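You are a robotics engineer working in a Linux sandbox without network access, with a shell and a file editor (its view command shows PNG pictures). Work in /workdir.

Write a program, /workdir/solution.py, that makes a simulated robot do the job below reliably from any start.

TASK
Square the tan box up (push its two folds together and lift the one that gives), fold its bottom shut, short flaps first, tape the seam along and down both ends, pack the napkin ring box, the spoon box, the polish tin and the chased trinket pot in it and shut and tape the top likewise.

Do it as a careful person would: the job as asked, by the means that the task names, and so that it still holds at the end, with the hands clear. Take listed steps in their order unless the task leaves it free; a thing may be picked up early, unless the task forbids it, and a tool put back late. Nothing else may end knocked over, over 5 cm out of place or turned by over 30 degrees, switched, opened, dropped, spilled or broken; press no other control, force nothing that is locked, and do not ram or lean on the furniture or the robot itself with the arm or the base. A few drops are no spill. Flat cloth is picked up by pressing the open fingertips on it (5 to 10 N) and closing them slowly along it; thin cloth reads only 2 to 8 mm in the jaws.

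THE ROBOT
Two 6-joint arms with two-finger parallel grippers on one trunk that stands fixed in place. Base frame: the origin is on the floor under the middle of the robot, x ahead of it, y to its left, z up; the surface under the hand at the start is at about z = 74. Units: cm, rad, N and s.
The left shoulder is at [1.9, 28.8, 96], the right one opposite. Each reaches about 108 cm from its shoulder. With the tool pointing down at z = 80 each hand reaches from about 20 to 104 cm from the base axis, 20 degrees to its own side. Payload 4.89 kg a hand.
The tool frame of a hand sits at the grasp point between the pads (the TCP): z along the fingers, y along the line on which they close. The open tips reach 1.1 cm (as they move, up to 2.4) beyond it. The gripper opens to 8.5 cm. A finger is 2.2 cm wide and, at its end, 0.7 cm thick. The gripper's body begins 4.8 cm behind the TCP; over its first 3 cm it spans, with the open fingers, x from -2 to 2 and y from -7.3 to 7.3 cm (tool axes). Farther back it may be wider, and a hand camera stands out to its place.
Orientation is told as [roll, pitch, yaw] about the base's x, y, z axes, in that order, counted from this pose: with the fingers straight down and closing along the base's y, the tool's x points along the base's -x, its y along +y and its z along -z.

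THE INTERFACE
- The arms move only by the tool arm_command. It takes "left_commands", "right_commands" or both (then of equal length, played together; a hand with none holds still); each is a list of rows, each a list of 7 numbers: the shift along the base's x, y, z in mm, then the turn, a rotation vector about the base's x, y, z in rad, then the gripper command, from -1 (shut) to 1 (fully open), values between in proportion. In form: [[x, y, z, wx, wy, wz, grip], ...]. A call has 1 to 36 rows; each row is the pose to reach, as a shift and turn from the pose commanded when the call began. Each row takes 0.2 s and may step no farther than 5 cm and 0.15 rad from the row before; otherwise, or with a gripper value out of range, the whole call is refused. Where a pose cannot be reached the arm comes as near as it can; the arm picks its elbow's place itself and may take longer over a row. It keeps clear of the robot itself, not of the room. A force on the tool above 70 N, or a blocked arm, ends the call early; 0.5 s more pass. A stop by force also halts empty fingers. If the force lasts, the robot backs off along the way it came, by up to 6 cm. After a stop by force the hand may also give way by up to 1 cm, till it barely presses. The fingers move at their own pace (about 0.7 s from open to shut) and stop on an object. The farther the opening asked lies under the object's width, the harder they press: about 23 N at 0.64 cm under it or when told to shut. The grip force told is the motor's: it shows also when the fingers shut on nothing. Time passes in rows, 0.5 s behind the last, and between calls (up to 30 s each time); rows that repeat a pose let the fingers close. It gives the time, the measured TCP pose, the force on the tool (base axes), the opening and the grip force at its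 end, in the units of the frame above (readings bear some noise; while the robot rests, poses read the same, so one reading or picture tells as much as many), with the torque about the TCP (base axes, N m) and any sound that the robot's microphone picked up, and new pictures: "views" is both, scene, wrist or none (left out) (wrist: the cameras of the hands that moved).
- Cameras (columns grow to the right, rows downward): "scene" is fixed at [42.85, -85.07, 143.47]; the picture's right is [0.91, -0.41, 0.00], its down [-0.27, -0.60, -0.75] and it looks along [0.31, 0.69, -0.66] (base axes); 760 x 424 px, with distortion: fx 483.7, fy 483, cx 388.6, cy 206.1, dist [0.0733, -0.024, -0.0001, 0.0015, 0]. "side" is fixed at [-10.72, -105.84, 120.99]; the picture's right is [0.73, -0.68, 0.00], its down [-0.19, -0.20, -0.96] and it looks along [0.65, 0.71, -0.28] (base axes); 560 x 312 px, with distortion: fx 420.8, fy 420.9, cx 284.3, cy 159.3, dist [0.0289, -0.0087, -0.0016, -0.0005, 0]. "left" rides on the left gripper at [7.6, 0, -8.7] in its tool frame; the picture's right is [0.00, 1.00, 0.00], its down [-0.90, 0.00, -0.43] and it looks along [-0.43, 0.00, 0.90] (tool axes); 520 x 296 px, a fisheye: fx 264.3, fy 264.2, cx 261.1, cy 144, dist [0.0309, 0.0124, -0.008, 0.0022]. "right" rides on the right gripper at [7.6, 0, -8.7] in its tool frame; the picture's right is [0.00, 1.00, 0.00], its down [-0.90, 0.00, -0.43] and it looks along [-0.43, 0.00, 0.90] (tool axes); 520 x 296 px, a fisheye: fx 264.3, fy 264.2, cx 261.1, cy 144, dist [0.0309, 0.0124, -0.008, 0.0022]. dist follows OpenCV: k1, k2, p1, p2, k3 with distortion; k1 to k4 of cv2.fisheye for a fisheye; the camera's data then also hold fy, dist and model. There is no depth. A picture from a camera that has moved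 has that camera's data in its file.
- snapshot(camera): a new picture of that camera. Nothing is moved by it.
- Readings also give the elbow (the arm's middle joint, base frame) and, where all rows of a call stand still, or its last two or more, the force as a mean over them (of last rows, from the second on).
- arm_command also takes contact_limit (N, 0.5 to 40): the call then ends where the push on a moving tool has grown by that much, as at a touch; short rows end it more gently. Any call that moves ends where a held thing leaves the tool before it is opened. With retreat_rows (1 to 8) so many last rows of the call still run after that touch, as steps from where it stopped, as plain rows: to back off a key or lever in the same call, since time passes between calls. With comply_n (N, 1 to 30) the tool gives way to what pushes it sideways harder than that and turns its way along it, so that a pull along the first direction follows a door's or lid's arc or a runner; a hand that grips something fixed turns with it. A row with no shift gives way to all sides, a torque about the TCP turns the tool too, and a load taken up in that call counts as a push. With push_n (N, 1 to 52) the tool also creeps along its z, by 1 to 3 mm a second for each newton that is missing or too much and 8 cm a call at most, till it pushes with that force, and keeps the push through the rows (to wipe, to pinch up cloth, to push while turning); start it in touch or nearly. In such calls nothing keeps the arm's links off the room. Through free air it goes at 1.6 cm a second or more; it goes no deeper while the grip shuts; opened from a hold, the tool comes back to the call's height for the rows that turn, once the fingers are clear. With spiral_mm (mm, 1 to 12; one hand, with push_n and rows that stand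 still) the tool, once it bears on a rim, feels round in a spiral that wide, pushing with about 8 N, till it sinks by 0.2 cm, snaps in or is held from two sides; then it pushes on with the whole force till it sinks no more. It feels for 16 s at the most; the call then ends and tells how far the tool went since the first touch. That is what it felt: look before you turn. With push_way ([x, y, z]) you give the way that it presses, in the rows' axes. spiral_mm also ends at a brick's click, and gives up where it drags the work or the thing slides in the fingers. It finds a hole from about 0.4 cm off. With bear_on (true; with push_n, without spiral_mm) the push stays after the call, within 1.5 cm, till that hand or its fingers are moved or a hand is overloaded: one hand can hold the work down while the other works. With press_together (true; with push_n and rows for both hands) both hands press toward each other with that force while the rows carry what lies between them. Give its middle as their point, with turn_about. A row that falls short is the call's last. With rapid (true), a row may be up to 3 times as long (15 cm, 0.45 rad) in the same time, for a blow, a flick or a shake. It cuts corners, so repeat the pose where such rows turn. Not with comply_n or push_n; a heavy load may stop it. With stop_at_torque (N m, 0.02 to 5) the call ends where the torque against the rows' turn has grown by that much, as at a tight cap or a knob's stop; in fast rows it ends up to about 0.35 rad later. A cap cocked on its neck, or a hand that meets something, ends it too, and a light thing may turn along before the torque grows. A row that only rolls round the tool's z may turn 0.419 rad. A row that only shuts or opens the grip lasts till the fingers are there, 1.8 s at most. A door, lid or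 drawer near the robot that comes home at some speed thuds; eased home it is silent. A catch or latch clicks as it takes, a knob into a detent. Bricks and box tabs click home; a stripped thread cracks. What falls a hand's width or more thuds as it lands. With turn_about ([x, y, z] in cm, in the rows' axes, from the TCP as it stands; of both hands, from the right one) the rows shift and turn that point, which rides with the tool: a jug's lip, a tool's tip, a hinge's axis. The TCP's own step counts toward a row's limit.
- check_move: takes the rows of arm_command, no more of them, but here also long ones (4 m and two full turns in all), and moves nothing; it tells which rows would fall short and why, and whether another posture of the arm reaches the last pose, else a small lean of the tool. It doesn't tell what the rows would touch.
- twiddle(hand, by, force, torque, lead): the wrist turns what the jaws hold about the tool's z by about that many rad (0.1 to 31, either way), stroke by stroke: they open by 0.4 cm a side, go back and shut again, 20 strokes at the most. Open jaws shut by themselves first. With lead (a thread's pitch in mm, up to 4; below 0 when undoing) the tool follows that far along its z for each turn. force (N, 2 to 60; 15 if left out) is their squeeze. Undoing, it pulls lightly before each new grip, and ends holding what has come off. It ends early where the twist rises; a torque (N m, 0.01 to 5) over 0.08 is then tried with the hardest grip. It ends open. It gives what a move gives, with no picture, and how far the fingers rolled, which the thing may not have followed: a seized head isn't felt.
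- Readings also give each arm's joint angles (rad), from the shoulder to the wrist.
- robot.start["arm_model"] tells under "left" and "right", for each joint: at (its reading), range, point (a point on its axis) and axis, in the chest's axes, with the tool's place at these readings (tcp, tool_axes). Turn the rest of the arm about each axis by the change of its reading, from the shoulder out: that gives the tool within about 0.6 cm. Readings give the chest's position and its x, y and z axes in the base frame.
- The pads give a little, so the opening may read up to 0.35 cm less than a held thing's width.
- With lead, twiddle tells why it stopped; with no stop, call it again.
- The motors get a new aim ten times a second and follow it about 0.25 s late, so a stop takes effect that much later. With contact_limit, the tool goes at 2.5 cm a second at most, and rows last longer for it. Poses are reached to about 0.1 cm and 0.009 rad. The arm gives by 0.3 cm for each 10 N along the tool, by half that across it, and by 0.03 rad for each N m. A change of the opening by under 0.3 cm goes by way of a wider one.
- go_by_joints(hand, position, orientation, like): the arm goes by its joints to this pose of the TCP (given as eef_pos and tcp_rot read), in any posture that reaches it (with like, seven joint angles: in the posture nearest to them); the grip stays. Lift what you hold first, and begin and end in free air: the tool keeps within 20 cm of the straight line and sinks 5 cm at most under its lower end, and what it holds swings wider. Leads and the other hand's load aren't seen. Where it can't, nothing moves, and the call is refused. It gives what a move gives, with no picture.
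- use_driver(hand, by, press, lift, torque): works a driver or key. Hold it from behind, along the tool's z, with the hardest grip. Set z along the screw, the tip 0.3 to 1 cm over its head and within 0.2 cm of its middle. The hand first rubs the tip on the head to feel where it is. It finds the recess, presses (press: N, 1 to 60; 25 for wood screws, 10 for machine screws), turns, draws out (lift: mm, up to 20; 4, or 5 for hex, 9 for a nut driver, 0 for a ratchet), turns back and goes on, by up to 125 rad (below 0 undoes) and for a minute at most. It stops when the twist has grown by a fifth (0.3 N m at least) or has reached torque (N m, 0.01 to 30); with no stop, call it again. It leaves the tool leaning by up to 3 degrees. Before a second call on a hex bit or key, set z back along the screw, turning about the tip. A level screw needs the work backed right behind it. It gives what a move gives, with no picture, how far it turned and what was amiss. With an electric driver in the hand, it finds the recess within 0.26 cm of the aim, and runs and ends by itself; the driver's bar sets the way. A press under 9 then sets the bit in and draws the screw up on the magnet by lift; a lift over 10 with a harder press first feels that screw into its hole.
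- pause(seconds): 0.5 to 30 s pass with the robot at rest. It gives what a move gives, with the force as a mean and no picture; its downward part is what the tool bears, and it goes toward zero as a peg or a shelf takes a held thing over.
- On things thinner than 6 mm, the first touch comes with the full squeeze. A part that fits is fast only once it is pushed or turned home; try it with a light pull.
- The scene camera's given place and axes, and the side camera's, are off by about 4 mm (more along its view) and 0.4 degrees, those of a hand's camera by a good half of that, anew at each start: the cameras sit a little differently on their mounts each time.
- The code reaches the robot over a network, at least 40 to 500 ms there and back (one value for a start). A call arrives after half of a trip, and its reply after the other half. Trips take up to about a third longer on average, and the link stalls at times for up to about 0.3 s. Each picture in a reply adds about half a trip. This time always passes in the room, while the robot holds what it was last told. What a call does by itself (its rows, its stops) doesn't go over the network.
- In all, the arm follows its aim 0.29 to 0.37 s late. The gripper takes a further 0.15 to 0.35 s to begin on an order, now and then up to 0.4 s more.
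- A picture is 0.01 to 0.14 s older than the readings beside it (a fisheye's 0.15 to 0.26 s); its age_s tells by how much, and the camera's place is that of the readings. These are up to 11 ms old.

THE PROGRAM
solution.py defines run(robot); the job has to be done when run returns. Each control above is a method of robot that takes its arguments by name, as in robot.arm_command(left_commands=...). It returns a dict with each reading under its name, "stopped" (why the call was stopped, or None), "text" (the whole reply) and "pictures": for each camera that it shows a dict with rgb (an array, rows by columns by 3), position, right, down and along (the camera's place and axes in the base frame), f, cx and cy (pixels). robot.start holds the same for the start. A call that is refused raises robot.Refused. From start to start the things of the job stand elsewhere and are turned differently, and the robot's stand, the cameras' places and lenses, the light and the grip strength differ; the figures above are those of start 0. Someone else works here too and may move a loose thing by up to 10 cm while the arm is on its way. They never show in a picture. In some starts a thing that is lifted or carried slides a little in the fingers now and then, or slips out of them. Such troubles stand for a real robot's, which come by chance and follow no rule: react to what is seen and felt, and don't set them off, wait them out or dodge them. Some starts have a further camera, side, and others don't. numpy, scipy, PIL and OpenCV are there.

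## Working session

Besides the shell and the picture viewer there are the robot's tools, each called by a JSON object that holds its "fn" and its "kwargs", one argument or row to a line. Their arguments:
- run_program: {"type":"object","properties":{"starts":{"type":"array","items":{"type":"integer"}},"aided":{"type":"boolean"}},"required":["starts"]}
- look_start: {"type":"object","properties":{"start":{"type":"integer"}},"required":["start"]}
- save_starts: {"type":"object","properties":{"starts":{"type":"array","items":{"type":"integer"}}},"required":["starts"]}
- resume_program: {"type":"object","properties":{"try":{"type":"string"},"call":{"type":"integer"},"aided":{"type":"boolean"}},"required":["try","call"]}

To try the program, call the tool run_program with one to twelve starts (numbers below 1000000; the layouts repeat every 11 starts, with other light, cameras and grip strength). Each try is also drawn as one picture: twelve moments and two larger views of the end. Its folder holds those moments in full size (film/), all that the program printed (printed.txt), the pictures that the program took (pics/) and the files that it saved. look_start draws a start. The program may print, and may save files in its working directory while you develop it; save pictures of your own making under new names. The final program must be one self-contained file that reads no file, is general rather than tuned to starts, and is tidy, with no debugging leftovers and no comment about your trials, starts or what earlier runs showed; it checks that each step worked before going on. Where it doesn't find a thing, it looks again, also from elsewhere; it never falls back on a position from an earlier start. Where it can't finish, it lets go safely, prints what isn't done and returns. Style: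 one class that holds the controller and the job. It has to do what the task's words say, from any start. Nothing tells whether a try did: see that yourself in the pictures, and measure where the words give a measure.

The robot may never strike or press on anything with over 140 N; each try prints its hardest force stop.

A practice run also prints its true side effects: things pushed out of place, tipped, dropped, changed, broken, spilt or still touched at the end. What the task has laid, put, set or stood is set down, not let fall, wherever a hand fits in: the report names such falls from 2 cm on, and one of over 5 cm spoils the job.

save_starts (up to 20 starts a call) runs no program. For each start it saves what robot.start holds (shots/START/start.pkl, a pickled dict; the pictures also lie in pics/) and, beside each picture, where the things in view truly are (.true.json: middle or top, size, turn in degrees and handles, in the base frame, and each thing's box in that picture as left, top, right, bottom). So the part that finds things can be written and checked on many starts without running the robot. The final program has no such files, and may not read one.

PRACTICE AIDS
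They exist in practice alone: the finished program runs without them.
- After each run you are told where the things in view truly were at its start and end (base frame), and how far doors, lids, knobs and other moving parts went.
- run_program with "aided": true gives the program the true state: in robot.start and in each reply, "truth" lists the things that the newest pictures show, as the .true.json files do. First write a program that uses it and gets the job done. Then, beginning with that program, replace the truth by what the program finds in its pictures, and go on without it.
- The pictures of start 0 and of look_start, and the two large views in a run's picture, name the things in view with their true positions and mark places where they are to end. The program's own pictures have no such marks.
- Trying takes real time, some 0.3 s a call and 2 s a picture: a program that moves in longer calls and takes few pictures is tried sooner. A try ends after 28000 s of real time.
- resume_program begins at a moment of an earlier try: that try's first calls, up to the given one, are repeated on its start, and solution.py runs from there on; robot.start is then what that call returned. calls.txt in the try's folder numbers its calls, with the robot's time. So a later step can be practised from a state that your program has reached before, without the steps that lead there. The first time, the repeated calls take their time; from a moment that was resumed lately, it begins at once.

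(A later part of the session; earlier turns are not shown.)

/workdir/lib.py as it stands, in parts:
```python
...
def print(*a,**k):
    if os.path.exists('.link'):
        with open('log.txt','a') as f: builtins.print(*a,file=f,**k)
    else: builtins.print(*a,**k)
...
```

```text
truly, at the start (base frame, cm): tan box middle [76.5, -2.5, 74.2], turned -90.0 degrees; napkin ring box middle [79.1, 32.4, 76.2], turned 133.0 degrees; tan box inside top [71.5, -2.5, 81.8], turned -90.0 degrees; spoon box middle [65.6, 31.2, 75.3], turned 130.0 degrees; polish tin middle [75.6, 16.8, 75.5], turned 123.0 degrees; chased trinket pot middle [95.1, 10.9, 75.9], turned -151.0 degrees; tan box back bottom flap middle [67.1, -17.5, 75.1], turned to 0.0 degrees (shut 90.0, open 0.0); tan box right bottom flap middle [67.5, -21.0, 74.4], turned to -0.0 degrees (shut 90.0, open 0.0); tan box back wall middle [76.5, -17.5, 75.1], turned to 178.0 degrees (shut 90.0, open 0.0); tan box right wall middle [76.5, -21.0, 74.4], turned to 2.0 degrees (shut 90.0, open 0.0); tan box front bottom flap middle [67.1, -2.5, 74.2], turned to 0.0 degrees (shut 90.0, open 0.0); tan box left bottom flap middle [67.5, 1.0, 74.8], turned to 0.0 degrees (shut 90.0, open 0.0); tan box back top flap middle [85.9, -17.5, 75.1], turned to 0.0 degrees (shut 90.0, open 0.0); tan box left wall middle [76.5, 1.0, 74.8], turned to 2.0 degrees (shut 90.0, open 0.0); tan box right top flap middle [85.5, -21.0, 74.4], turned to -0.0 degrees (shut 90.0, open 0.0); blue tape gun middle [78.9, -43.6, 76.9], turned 10.0 degrees
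truly, at the end (base frame, cm): tan box middle [78.0, -3.9, 79.7], turned -38.0 degrees; napkin ring box middle [71.3, -11.9, 76.9], turned -38.0 degrees; tan box inside top [73.2, -9.9, 74.8], turned -38.0 degrees; spoon box middle [77.5, -8.4, 76.0], turned 136.0 degrees; polish tin middle [68.7, -3.4, 76.2], turned -81.0 degrees; chased trinket pot middle [77.6, -16.8, 76.6], turned -172.0 degrees; tan box left top flap middle [67.5, -5.4, 84.7], turned to 92.8 degrees (shut 90.0, open 0.0); tan box left wall middle [64.5, -3.0, 79.7], turned to 89.9 degrees (shut 90.0, open 0.0); tan box front top flap middle [75.6, -6.9, 85.3], turned to 90.5 degrees (shut 90.0, open 0.0); tan box back top flap middle [70.8, -13.0, 85.3], turned to 90.4 degrees (shut 90.0, open 0.0); tan box back wall middle [68.5, -16.0, 79.7], turned to 90.1 degrees (shut 90.0, open 0.0); tan box right top flap middle [79.0, -14.5, 84.7], turned to 92.6 degrees (shut 90.0, open 0.0); tan box left bottom flap middle [67.5, -5.4, 74.5], turned to 89.7 degrees (shut 90.0, open 0.0); tan box front bottom flap middle [75.6, -6.9, 74.2], turned to 90.0 degrees (shut 90.0, open 0.0); tan box back bottom flap middle [70.8, -13.0, 74.2], turned to 90.0 degrees (shut 90.0, open 0.0); tan box right wall middle [82.0, -16.9, 79.7], turned to 89.9 degrees (shut 90.0, open 0.0)
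truly, parts that move: tan box back bottom flap turns from 90 (shut) to 0 (open) degrees: 0 at the start, 0 to 90.7 on the way, 90 at the end; tan box right bottom flap turns from 90 (shut) to 0 (open) degrees: -0 at the start, -0 to 169.4 on the way, 89.7 at the end; tan box back wall turns from 90 (shut) to 0 (open) degrees: 178 at the start, 45 to 178 on the way, 90.1 at the end; tan box right wall turns from 90 (shut) to 0 (open) degrees: 2 at the start, 2 to 135 on the way, 89.9 at the end; tan box front bottom flap turns from 90 (shut) to 0 (open) degrees: 0 at the start, -0.1 to 90.7 on the way, 90 at the end; tan box left bottom flap turns from 90 (shut) to 0 (open) degrees: 0 at the start, 0 to 147.6 on the way, 89.7 at the end; tan box back top flap turns from 90 (shut) to 0 (open) degrees: 0 at the start, -0.6 to 90.5 on the way, 90.4 at the end; tan box left wall turns from 90 (shut) to 0 (open) degrees: 2 at the start, 2 to 135 on the way, 89.9 at the end
Trying again, because the spoon box slipped out of the fingers.
The box is packed, and taped at the bottom and the top.

start 129: the program ran to its end; ended at 1139 s after 402 calls; force stops 0; side effects: none; picture: runs/064_start129/film.png
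truly, at the start (base frame, cm): tan box middle [75.8, -21.1, 74.2], turned -94.0 degrees; napkin ring box middle [102.1, -3.0, 76.2], turned -158.0 degrees; tan box inside top [70.9, -20.7, 81.8], turned -94.0 degrees; spoon box middle [88.2, 7.2, 75.3], turned 161.0 degrees; polish tin middle [71.3, 4.8, 75.5], turned -92.0 degrees; chased trinket pot middle [85.9, -3.5, 75.9], turned 14.0 degrees; tan box back bottom flap middle [65.3, -35.3, 75.1], turned to 0.0 degrees (shut 90.0, open 0.0); tan box right bottom flap middle [65.5, -38.8, 74.4], turned to -0.0 degrees (shut 90.0, open 0.0); tan box back wall middle [74.7, -36.0, 75.1], turned to 178.0 degrees (shut 90.0, open 0.0); tan box right wall middle [74.4, -39.5, 74.4], turned to 2.0 degrees (shut 90.0, open 0.0); tan box front bottom flap middle [66.4, -20.4, 74.2], turned to 0.0 degrees (shut 90.0, open 0.0); tan box left bottom flap middle [67.1, -16.9, 74.8], turned to 0.0 degrees (shut 90.0, open 0.0); tan box back top flap middle [84.0, -36.7, 75.1], turned to 0.0 degrees (shut 90.0, open 0.0); tan box right top flap middle [83.4, -40.2, 74.4], turned to -0.0 degrees (shut 90.0, open 0.0); tan box left wall middle [76.1, -17.6, 74.8], turned to 2.0 degrees (shut 90.0, open 0.0); tan box front top flap middle [85.2, -21.8, 74.2], turned to 0.0 degrees (shut 90.0, open 0.0)
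truly, at the end (base frame, cm): tan box middle [78.8, -5.0, 79.7], turned -36.0 degrees; napkin ring box middle [71.7, -13.3, 76.9], turned 143.0 degrees; tan box inside top [74.3, -11.2, 74.8], turned -36.0 degrees; spoon box middle [76.8, -9.5, 76.0], turned 142.0 degrees; polish tin middle [69.3, -4.5, 76.2], turned 67.0 degrees; chased trinket pot middle [78.4, -18.0, 76.6], turned -28.0 degrees; tan box left top flap middle [68.0, -6.8, 84.9], turned to 90.0 degrees (shut 90.0, open 0.0); tan box left wall middle [65.0, -4.4, 79.7], turned to 92.0 degrees (shut 90.0, open 0.0); tan box back top flap middle [71.5, -14.0, 85.3], turned to 90.2 degrees (shut 90.0, open 0.0); tan box front top flap middle [76.6, -8.0, 85.3], turned to 90.3 degrees (shut 90.0, open 0.0); tan box back wall middle [69.3, -17.0, 79.7], turned to 88.0 degrees (shut 90.0, open 0.0); tan box right top flap middle [80.1, -15.2, 84.9], turned to 90.0 degrees (shut 90.0, open 0.0); tan box left bottom flap middle [68.0, -6.8, 74.5], turned to 89.7 degrees (shut 90.0, open 0.0); tan box back bottom flap middle [71.5, -14.0, 74.2], turned to 90.0 degrees (shut 90.0, open 0.0); tan box front bottom flap middle [76.6, -8.0, 74.2], turned to 90.0 degrees (shut 90.0, open 0.0); tan box right wall middle [83.1, -17.6, 79.7], turned to 92.0 degrees (shut 90.0, open 0.0)
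truly, parts that move: tan box back bottom flap turns from 90 (shut) to 0 (open) degrees: 0 at the start, 0 to 90.5 on the way, 90 at the end; tan box right bottom flap turns from 90 (shut) to 0 (open) degrees: -0 at the start, -0 to 161.8 on the way, 89.7 at the end; tan box back wall turns from 90 (shut) to 0 (open) degrees: 178 at the start, 45 to 178 on the way, 88 at the end; tan box right wall turns from 90 (shut) to 0 (open) degrees: 2 at the start, 2 to 135 on the way, 92 at the end; tan box front bottom flap turns from 90 (shut) to 0 (open) degrees: 0 at the start, -0.1 to 90.5 on the way, 90 at the end; tan box left bottom flap turns from 90 (shut) to 0 (open) degrees: 0 at the start, 0 to 159.2 on the way, 89.7 at the end; tan box back top flap turns from 90 (shut) to 0 (open) degrees: 0 at the start, 0 to 90.3 on the way, 90.2 at the end; tan box right top flap turns from 90 (shut) to 0 (open) degrees: -0 at the start, -0 to 146.5 on the way, 90 at the end
The box is packed, and taped at the bottom and the top.

start 130: the program ran to its end; ended at 911 s after 350 calls; force stops 0; side effects: none; picture: runs/064_start130/film.png
truly, at the start (base frame, cm): tan box middle [81.5, -12.5, 74.2], turned -90.0 degrees; napkin ring box middle [92.8, 5.6, 76.2], turned -109.0 degrees; tan box inside top [76.5, -12.5, 81.8], turned -90.0 degrees; spoon box middle [73.9, 26.4, 75.3], turned 142.0 degrees; polish tin middle [85.1, 23.8, 75.5], turned 87.0 degrees; chased trinket pot middle [72.3, 2.1, 75.9], turned 171.0 degrees; tan box back bottom flap middle [72.1, -27.5, 75.1], turned to 0.0 degrees (shut 90.0, open 0.0); tan box front bottom flap middle [72.1, -12.5, 74.2], turned to 0.0 degrees (shut 90.0, open 0.0); tan box right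 bottom flap middle [72.5, -31.0, 74.4], turned to -0.0 degrees (shut 90.0, open 0.0); tan box left bottom flap middle [72.5, -9.0, 74.8], turned to 0.0 degrees (shut 90.0, open 0.0); tan box back wall middle [81.5, -27.5, 75.1], turned to 178.0 degrees (shut 90.0, open 0.0); tan box left wall middle [81.5, -9.0, 74.8], turned to 2.0 degrees (shut 90.0, open 0.0)
truly, at the end (base frame, cm): tan box middle [78.7, -4.8, 79.7], turned -38.0 degrees; napkin ring box middle [70.8, -13.0, 76.9], turned -38.0 degrees; tan box inside top [73.9, -10.8, 74.8], turned -38.0 degrees; spoon box middle [77.6, -9.8, 76.0], turned 138.0 degrees; polish tin middle [69.0, -4.2, 76.2], turned -131.0 degrees; chased trinket pot middle [78.1, -17.6, 76.6], turned 147.0 degrees; tan box left top flap middle [68.0, -6.2, 84.8], turned to 91.6 degrees (shut 90.0, open 0.0); tan box left wall middle [65.1, -3.8, 79.7], turned to 90.5 degrees (shut 90.0, open 0.0); tan box back top flap middle [71.4, -13.7, 85.3], turned to 90.2 degrees (shut 90.0, open 0.0); tan box front top flap middle [76.3, -7.8, 85.3], turned to 90.4 degrees (shut 90.0, open 0.0); tan box back wall middle [69.0, -16.7, 79.7], turned to 89.5 degrees (shut 90.0, open 0.0); tan box right top flap middle [79.7, -15.3, 84.9], turned to 90.8 degrees (shut 90.0, open 0.0); tan box left bottom flap middle [68.0, -6.2, 74.5], turned to 89.7 degrees (shut 90.0, open 0.0); tan box front bottom flap middle [76.3, -7.8, 74.2], turned to 90.0 degrees (shut 90.0, open 0.0); tan box back bottom flap middle [71.4, -13.7, 74.2], turned to 90.0 degrees (shut 90.0, open 0.0); tan box right wall middle [82.6, -17.7, 79.7], turned to 90.5 degrees (shut 90.0, open 0.0)
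truly, parts that move: tan box back bottom flap turns from 90 (shut) to 0 (open) degrees: 0 at the start, 0 to 90.9 on the way, 90 at the end; tan box front bottom flap turns from 90 (shut) to 0 (open) degrees: 0 at the start, -0.1 to 90.7 on the way, 90 at the end; tan box right bottom flap turns from 90 (shut) to 0 (open) degrees: -0 at the start, -0 to 151.4 on the way, 89.7 at the end; tan box left bottom flap turns from 90 (shut) to 0 (open) degrees: 0 at the start, 0 to 166.7 on the way, 89.7 at the end; tan box back wall turns from 90 (shut) to 0 (open) degrees: 178 at the start, 45 to 178 on the way, 89.5 at the end; tan box left wall turns from 90 (shut) to 0 (open) degrees: 2 at the start, 2 to 135 on the way, 90.5 at the end; tan box left top flap turns from 90 (shut) to 0 (open) degrees: 0 at the start, 0 to 152.4 on the way, 91.6 at the end; tan box front top flap turns from 90 (shut) to 0 (open) degrees: 0 at the start, -0.6 to 90.4 on the way, 90.4 at the end
The box is packed, and taped at the bottom and the top.

start 131: the program ran to its end; ended at 912 s after 337 calls; force stops 0; side effects: none; picture: runs/064_start131/film.png
truly, at the start (base frame, cm): tan box middle [79.2, -6.0, 74.2], turned -75.0 degrees; napkin ring box middle [96.1, 35.7, 76.2], turned 145.0 degrees; tan box inside top [74.4, -7.3, 81.8], turned -75.0 degrees; spoon box middle [78.9, 12.0, 75.3], turned 179.0 degrees; polish tin middle [77.0, 41.2, 75.5], turned -23.0 degrees; chased trinket pot middle [87.7, 20.8, 75.9], turned 177.0 degrees; tan box back bottom flap middle [74.1, -22.9, 75.1], turned to 0.0 degrees (shut 90.0, open 0.0); tan box right bottom flap middle [75.4, -26.2, 74.4], turned to -0.0 degrees (shut 90.0, open 0.0); tan box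 front bottom flap middle [70.1, -8.4, 74.2], turned to 0.0 degrees (shut 90.0, open 0.0); tan box left bottom flap middle [69.6, -4.9, 74.8], turned to 0.0 degrees (shut 90.0, open 0.0); tan box back wall middle [83.1, -20.4, 75.1], turned to 178.0 degrees (shut 90.0, open 0.0); tan box right wall middle [84.1, -23.8, 74.4], turned to 2.0 degrees (shut 90.0, open 0.0); tan box left wall middle [78.2, -2.6, 74.8], turned to 2.0 degrees (shut 90.0, open 0.0); tan box back top flap middle [92.2, -17.9, 75.1], turned to 0.0 degrees (shut 90.0, open 0.0); blue tape gun middle [81.9, -47.2, 76.9], turned 25.0 degrees; tan box right top flap middle [92.7, -21.4, 74.4], turned to -0.0 degrees (shut 90.0, open 0.0)
truly, at the end (base frame, cm): tan box middle [78.9, -5.1, 79.7], turned -38.0 degrees; napkin ring box middle [70.7, -13.7, 76.9], turned 143.0 degrees; tan box inside top [74.2, -11.1, 74.8], turned -38.0 degrees; spoon box middle [76.8, -8.9, 76.0], turned 140.0 degrees; polish tin middle [69.0, -4.2, 76.2], turned 106.0 degrees; chased trinket pot middle [78.0, -17.5, 76.6], turned 136.0 degrees; tan box left top flap middle [68.2, -6.6, 84.7], turned to 93.3 degrees (shut 90.0, open 0.0); tan box left wall middle [65.2, -4.2, 79.7], turned to 91.3 degrees (shut 90.0, open 0.0); tan box back top flap middle [71.6, -14.0, 85.3], turned to 90.3 degrees (shut 90.0, open 0.0); tan box front top flap middle [76.6, -8.1, 85.3], turned to 90.4 degrees (shut 90.0, open 0.0); tan box back wall middle [69.2, -17.0, 79.7], turned to 88.7 degrees (shut 90.0, open 0.0); tan box right top flap middle [80.0, -15.5, 84.8], turned to 91.0 degrees (shut 90.0, open 0.0); tan box left bottom flap middle [68.2, -6.6, 74.5], turned to 89.7 degrees (shut 90.0, open 0.0); tan box back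 bottom flap middle [71.6, -14.0, 74.2], turned to 90.0 degrees (shut 90.0, open 0.0); tan box front bottom flap middle [76.6, -8.1, 74.2], turned to 90.0 degrees (shut 90.0, open 0.0); tan box right wall middle [82.9, -17.9, 79.7], turned to 91.3 degrees (shut 90.0, open 0.0)
truly, parts that move: tan box back bottom flap turns from 90 (shut) to 0 (open) degrees: 0 at the start, 0 to 90.5 on the way, 90 at the end; tan box right bottom flap turns from 90 (shut) to 0 (open) degrees: -0 at the start, -0 to 166.1 on the way, 89.7 at the end; tan box front bottom flap turns from 90 (shut) to 0 (open) degrees: 0 at the start, -0.2 to 90.7 on the way, 90 at the end; tan box left bottom flap turns from 90 (shut) to 0 (open) degrees: 0 at the start, 0 to 152 on the way, 89.7 at the end; tan box back wall turns from 90 (shut) to 0 (open) degrees: 178 at the start, 45 to 178 on the way, 88.7 at the end; tan box right wall turns from 90 (shut) to 0 (open) degrees: 2 at the start, 2 to 135 on the way, 91.3 at the end; tan box left wall turns from 90 (shut) to 0 (open) degrees: 2 at the start, 2 to 135 on the way, 91.3 at the end; tan box back top flap turns from 90 (shut) to 0 (open) degrees: 0 at the start, 0 to 90.5 on the way, 90.3 at the end
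The box is packed, and taped at the bottom and the top.

start 132: the program ran to its end; ended at 1001 s after 375 calls; force stops 0; side effects: none; picture: runs/064_start132/film.png
truly, at the start (base frame, cm): napkin ring box middle [66.2, -5.4, 76.2], turned 68.0 degrees; tan box inside top [81.6, -26.2, 81.8], turned -118.0 degrees; spoon box middle [86.0, -3.7, 75.3], turned -119.0 degrees; polish tin middle [73.1, 17.5, 75.5], turned 70.0 degrees; chased trinket pot middle [85.9, 13.8, 75.9], turned -24.0 degrees; tan box back bottom flap middle [70.7, -37.3, 75.1], turned to 0.0 degrees (shut 90.0, open 0.0); tan box right bottom flap middle [69.3, -40.6, 74.4], turned to -0.0 degrees (shut 90.0, open 0.0); tan box front bottom flap middle [77.7, -24.1, 74.2], turned to 0.0 degrees (shut 90.0, open 0.0); tan box back wall middle [78.9, -41.8, 75.1], turned to 178.0 degrees (shut 90.0, open 0.0); tan box left bottom flap middle [79.7, -21.2, 74.8], turned to 0.0 degrees (shut 90.0, open 0.0); tan box right wall middle [77.3, -44.9, 74.4], turned to 2.0 degrees (shut 90.0, open 0.0); tan box left wall middle [87.6, -25.4, 74.8], turned to 2.0 degrees (shut 90.0, open 0.0); tan box back top flap middle [87.2, -46.2, 75.1], turned to 0.0 degrees (shut 90.0, open 0.0); tan box right top flap middle [85.2, -49.1, 74.4], turned to -0.0 degrees (shut 90.0, open 0.0)
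truly, at the end (base frame, cm): tan box middle [77.8, -5.1, 79.7], turned -39.0 degrees; napkin ring box middle [69.9, -13.8, 76.9], turned 141.0 degrees; spoon box middle [77.0, -10.3, 76.0], turned 136.0 degrees; polish tin middle [68.8, -4.7, 76.2], turned -86.0 degrees; chased trinket pot middle [77.5, -18.3, 76.6], turned -65.0 degrees; tan box left top flap middle [67.3, -6.4, 84.9], turned to 90.7 degrees (shut 90.0, open 0.0); tan box left wall middle [64.3, -4.1, 79.7], turned to 89.6 degrees (shut 90.0, open 0.0); tan box front top flap middle [75.4, -8.1, 85.3], turned to 90.3 degrees (shut 90.0, open 0.0); tan box back top flap middle [70.6, -14.1, 85.3], turned to 90.2 degrees (shut 90.0, open 0.0); tan box back wall middle [68.2, -17.1, 79.7], turned to 90.4 degrees (shut 90.0, open 0.0); tan box right top flap middle [78.7, -15.7, 84.9], turned to 90.5 degrees (shut 90.0, open 0.0); tan box left bottom flap middle [67.3, -6.4, 74.5], turned to 89.7 degrees (shut 90.0, open 0.0); tan box front bottom flap middle [75.4, -8.1, 74.2], turned to 90.0 degrees (shut 90.0, open 0.0); tan box back bottom flap middle [70.6, -14.1, 74.2], turned to 90.0 degrees (shut 90.0, open 0.0); tan box right wall middle [81.6, -18.1, 79.7], turned to 89.6 degrees (shut 90.0, open 0.0); tan box right bottom flap middle [78.7, -15.7, 74.5], turned to 89.7 degrees (shut 90.0, open 0.0)
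truly, parts that move: tan box back bottom flap turns from 90 (shut) to 0 (open) degrees: 0 at the start, 0 to 90.6 on the way, 90 at the end; tan box right bottom flap turns from 90 (shut) to 0 (open) degrees: -0 at the start, -0 to 153 on the way, 89.7 at the end; tan box front bottom flap turns from 90 (shut) to 0 (open) degrees: 0 at the start, -0.1 to 90.7 on the way, 90 at the end; tan box back wall turns from 90 (shut) to 0 (open) degrees: 178 at the start, 45 to 178 on the way, 90.4 at the end; tan box left bottom flap turns from 90 (shut) to 0 (open) degrees: 0 at the start, 0 to 158.6 on the way, 89.7 at the end; tan box right wall turns from 90 (shut) to 0 (open) degrees: 2 at the start, 2 to 135 on the way, 89.6 at the end; tan box left wall turns from 90 (shut) to 0 (open) degrees: 2 at the start, 2 to 135 on the way, 89.6 at the end; tan box back top flap turns from 90 (shut) to 0 (open) degrees: 0 at the start, 0 to 90.4 on the way, 90.2 at the end
Trying again, because the polish tin slipped out of the fingers.
The box is packed, and taped at the bottom and the top.
```

```bash
cd /workdir && cat dev/fin.py && python3 dev/fin.py 064 && cp /tmp/t.png /tmp/t064.png && python3 -c "
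from PIL import Image; print(Image.open('/tmp/t064.png').size)"; cmp solution.py dev/final_064.py && echo same
```

```text
"""fin.py RUNPREFIX: tape-check pictures of final-build runs -> /tmp/t.png"""
import sys,glob,json,cv2,numpy as np
rows=[]
for pat in sys.argv[1:]:
  for d in sorted(glob.glob(f'/workdir/runs/{pat}*')):
    ims=[]; fs=sorted(glob.glob(d+'/pics/*.png'))
    for a,b in zip(fs,fs[1:]):
        j=json.load(open(a[:-3]+'json'))
        if '000_' not in a and a.endswith('left.png') and b.endswith('right.png') and abs(j['position'][2]-116)<.6:
            for f in (a,b):
                im=cv2.resize(cv2.imread(f)[20:260,110:410],(330,264),interpolation=cv2.INTER_CUBIC); cv2.putText(im,d[-7:]+' '+f.split('/')[-1][:-4],(3,14),0,.5,(255,255,255),1); ims.append(im)
    print(d[-11:],len(ims))
    ims=(ims+[np.zeros((264,330,3),np.uint8)]*4)[:4]; rows.append(np.hstack(ims))
cv2.imwrite('/tmp/t.png',np.vstack(rows))
64_start122 4
64_start123 4
64_start124 4
64_start125 4
64_start126 4
64_start127 4
64_start128 4
64_start129 4
64_start130 4
64_start131 4
64_start132 4
(1320, 2904)
same
```

View /tmp/t064.png

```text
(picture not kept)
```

```bash
cd /workdir && python3 - <<'E'
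import ast,re,collections
src=open('solution.py').read(); t=ast.parse(src)
names=[n.name for n in ast.walk(t) if isinstance(n,(ast.FunctionDef,ast.ClassDef))]
for n in t.body:
    if isinstance(n,ast.Assign):
        names+= [x.id for tg in n.targets for x in ast.walk(tg) if isinstance(x,ast.Name)]
    if isinstance(n,(ast.Import,ast.ImportFrom)): names+=[a.asname or a.name for a in n.names]
print('unused:',[n for n in set(names) if len(re.findall(r'\b'+n+r'\b',src))<2])
print('classes:',[n.name for n in t.body if isinstance(n,ast.ClassDef)])
print([l for l in src.splitlines() if '#' in l])
E
for s in runs/064_*; do cmp -s $s/solution.py solution.py && echo "$s same; $(cat $s/printed.txt | tr '\n' ' ')"; done; grep -il "thud" runs/064_*/calls.txt; head -3 runs/064_start128/calls.txt | cut -c1-200
```

```text
unused: ['__init__']
classes: ['Packer']
['# The carton: half its length and width between the middles of its walls, and its card.', '# The tape gun as it lies: x from the middle of its handle to the roller, z up.', "# Each item's place in the box (across, along, yaw), in the order that leaves room for the hand.", '    # Moving', '    # Seeing', '    # Handling the items', '    # Squaring the carton up', '    # Turning the box', '    # Folding', '    # Taping', '    # Packing', '    # The job']
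runs/064_start122 same; The box is packed, and taped at the bottom and the top. 
runs/064_start123 same; The box is packed, and taped at the bottom and the top. 
runs/064_start124 same; The box is packed, and taped at the bottom and the top. 
runs/064_start125 same; The box is packed, and taped at the bottom and the top. 
runs/064_start126 same; The box is packed, and taped at the bottom and the top. 
runs/064_start127 same; The box is packed, and taped at the bottom and the top. 
runs/064_start128 same; Trying again, because the spoon box slipped out of the fingers. The box is packed, and taped at the bottom and the top. 
runs/064_start129 same; The box is packed, and taped at the bottom and the top. 
runs/064_start130 same; The box is packed, and taped at the bottom and the top. 
runs/064_start131 same; The box is packed, and taped at the bottom and the top. 
runs/064_start132 same; Trying again, because the polish tin slipped out of the fingers. The box is packed, and taped at the bottom and the top. 
1 3.0 s arm_command
2 3.2 s snapshot
3 3.7 s snapshot
```

View /workdir/runs/064_start128/film.png

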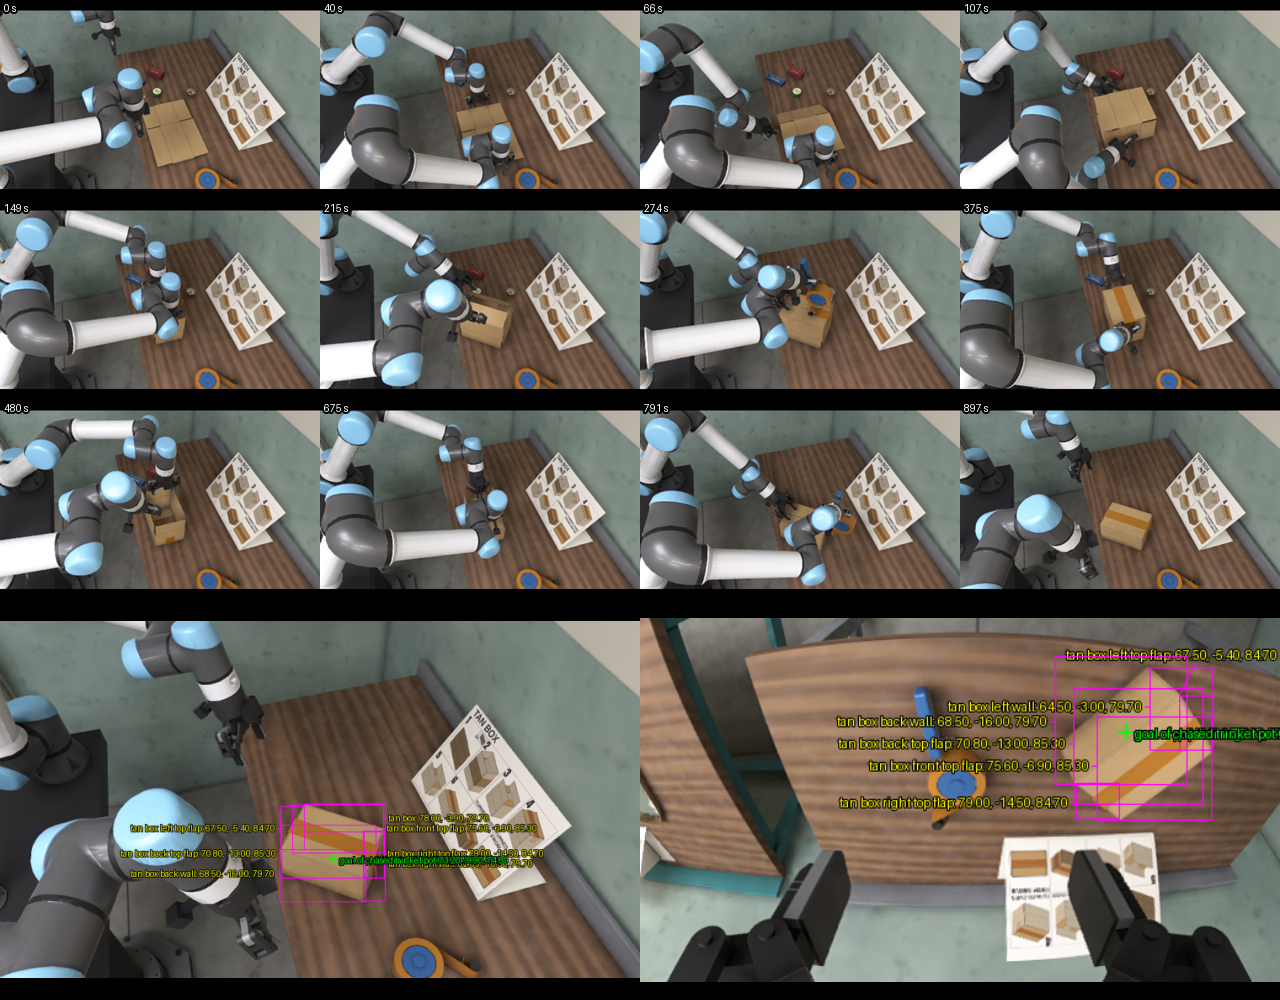

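View /workdir/runs/064_start132/film.png

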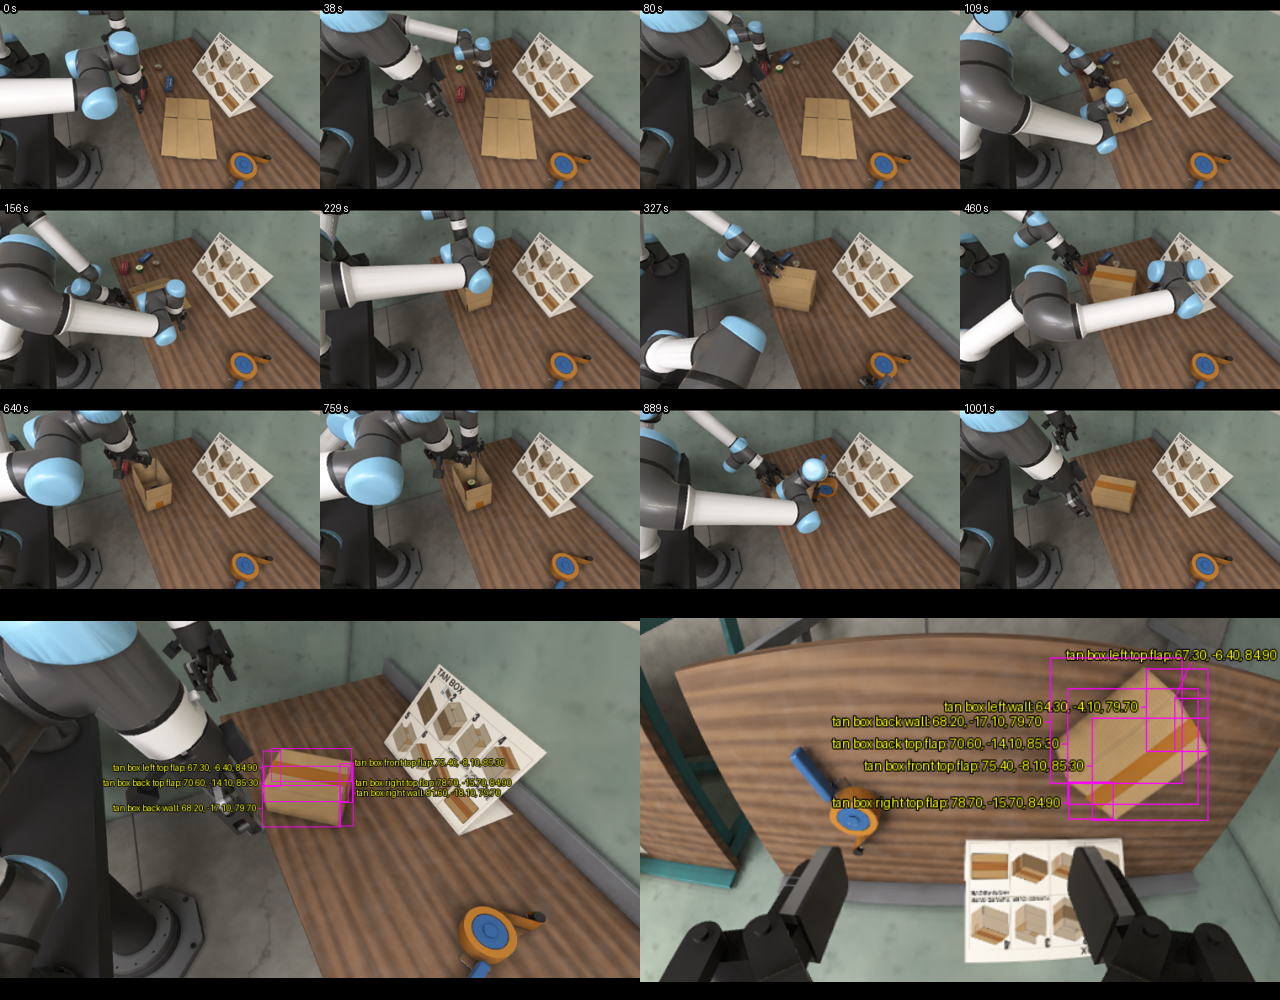

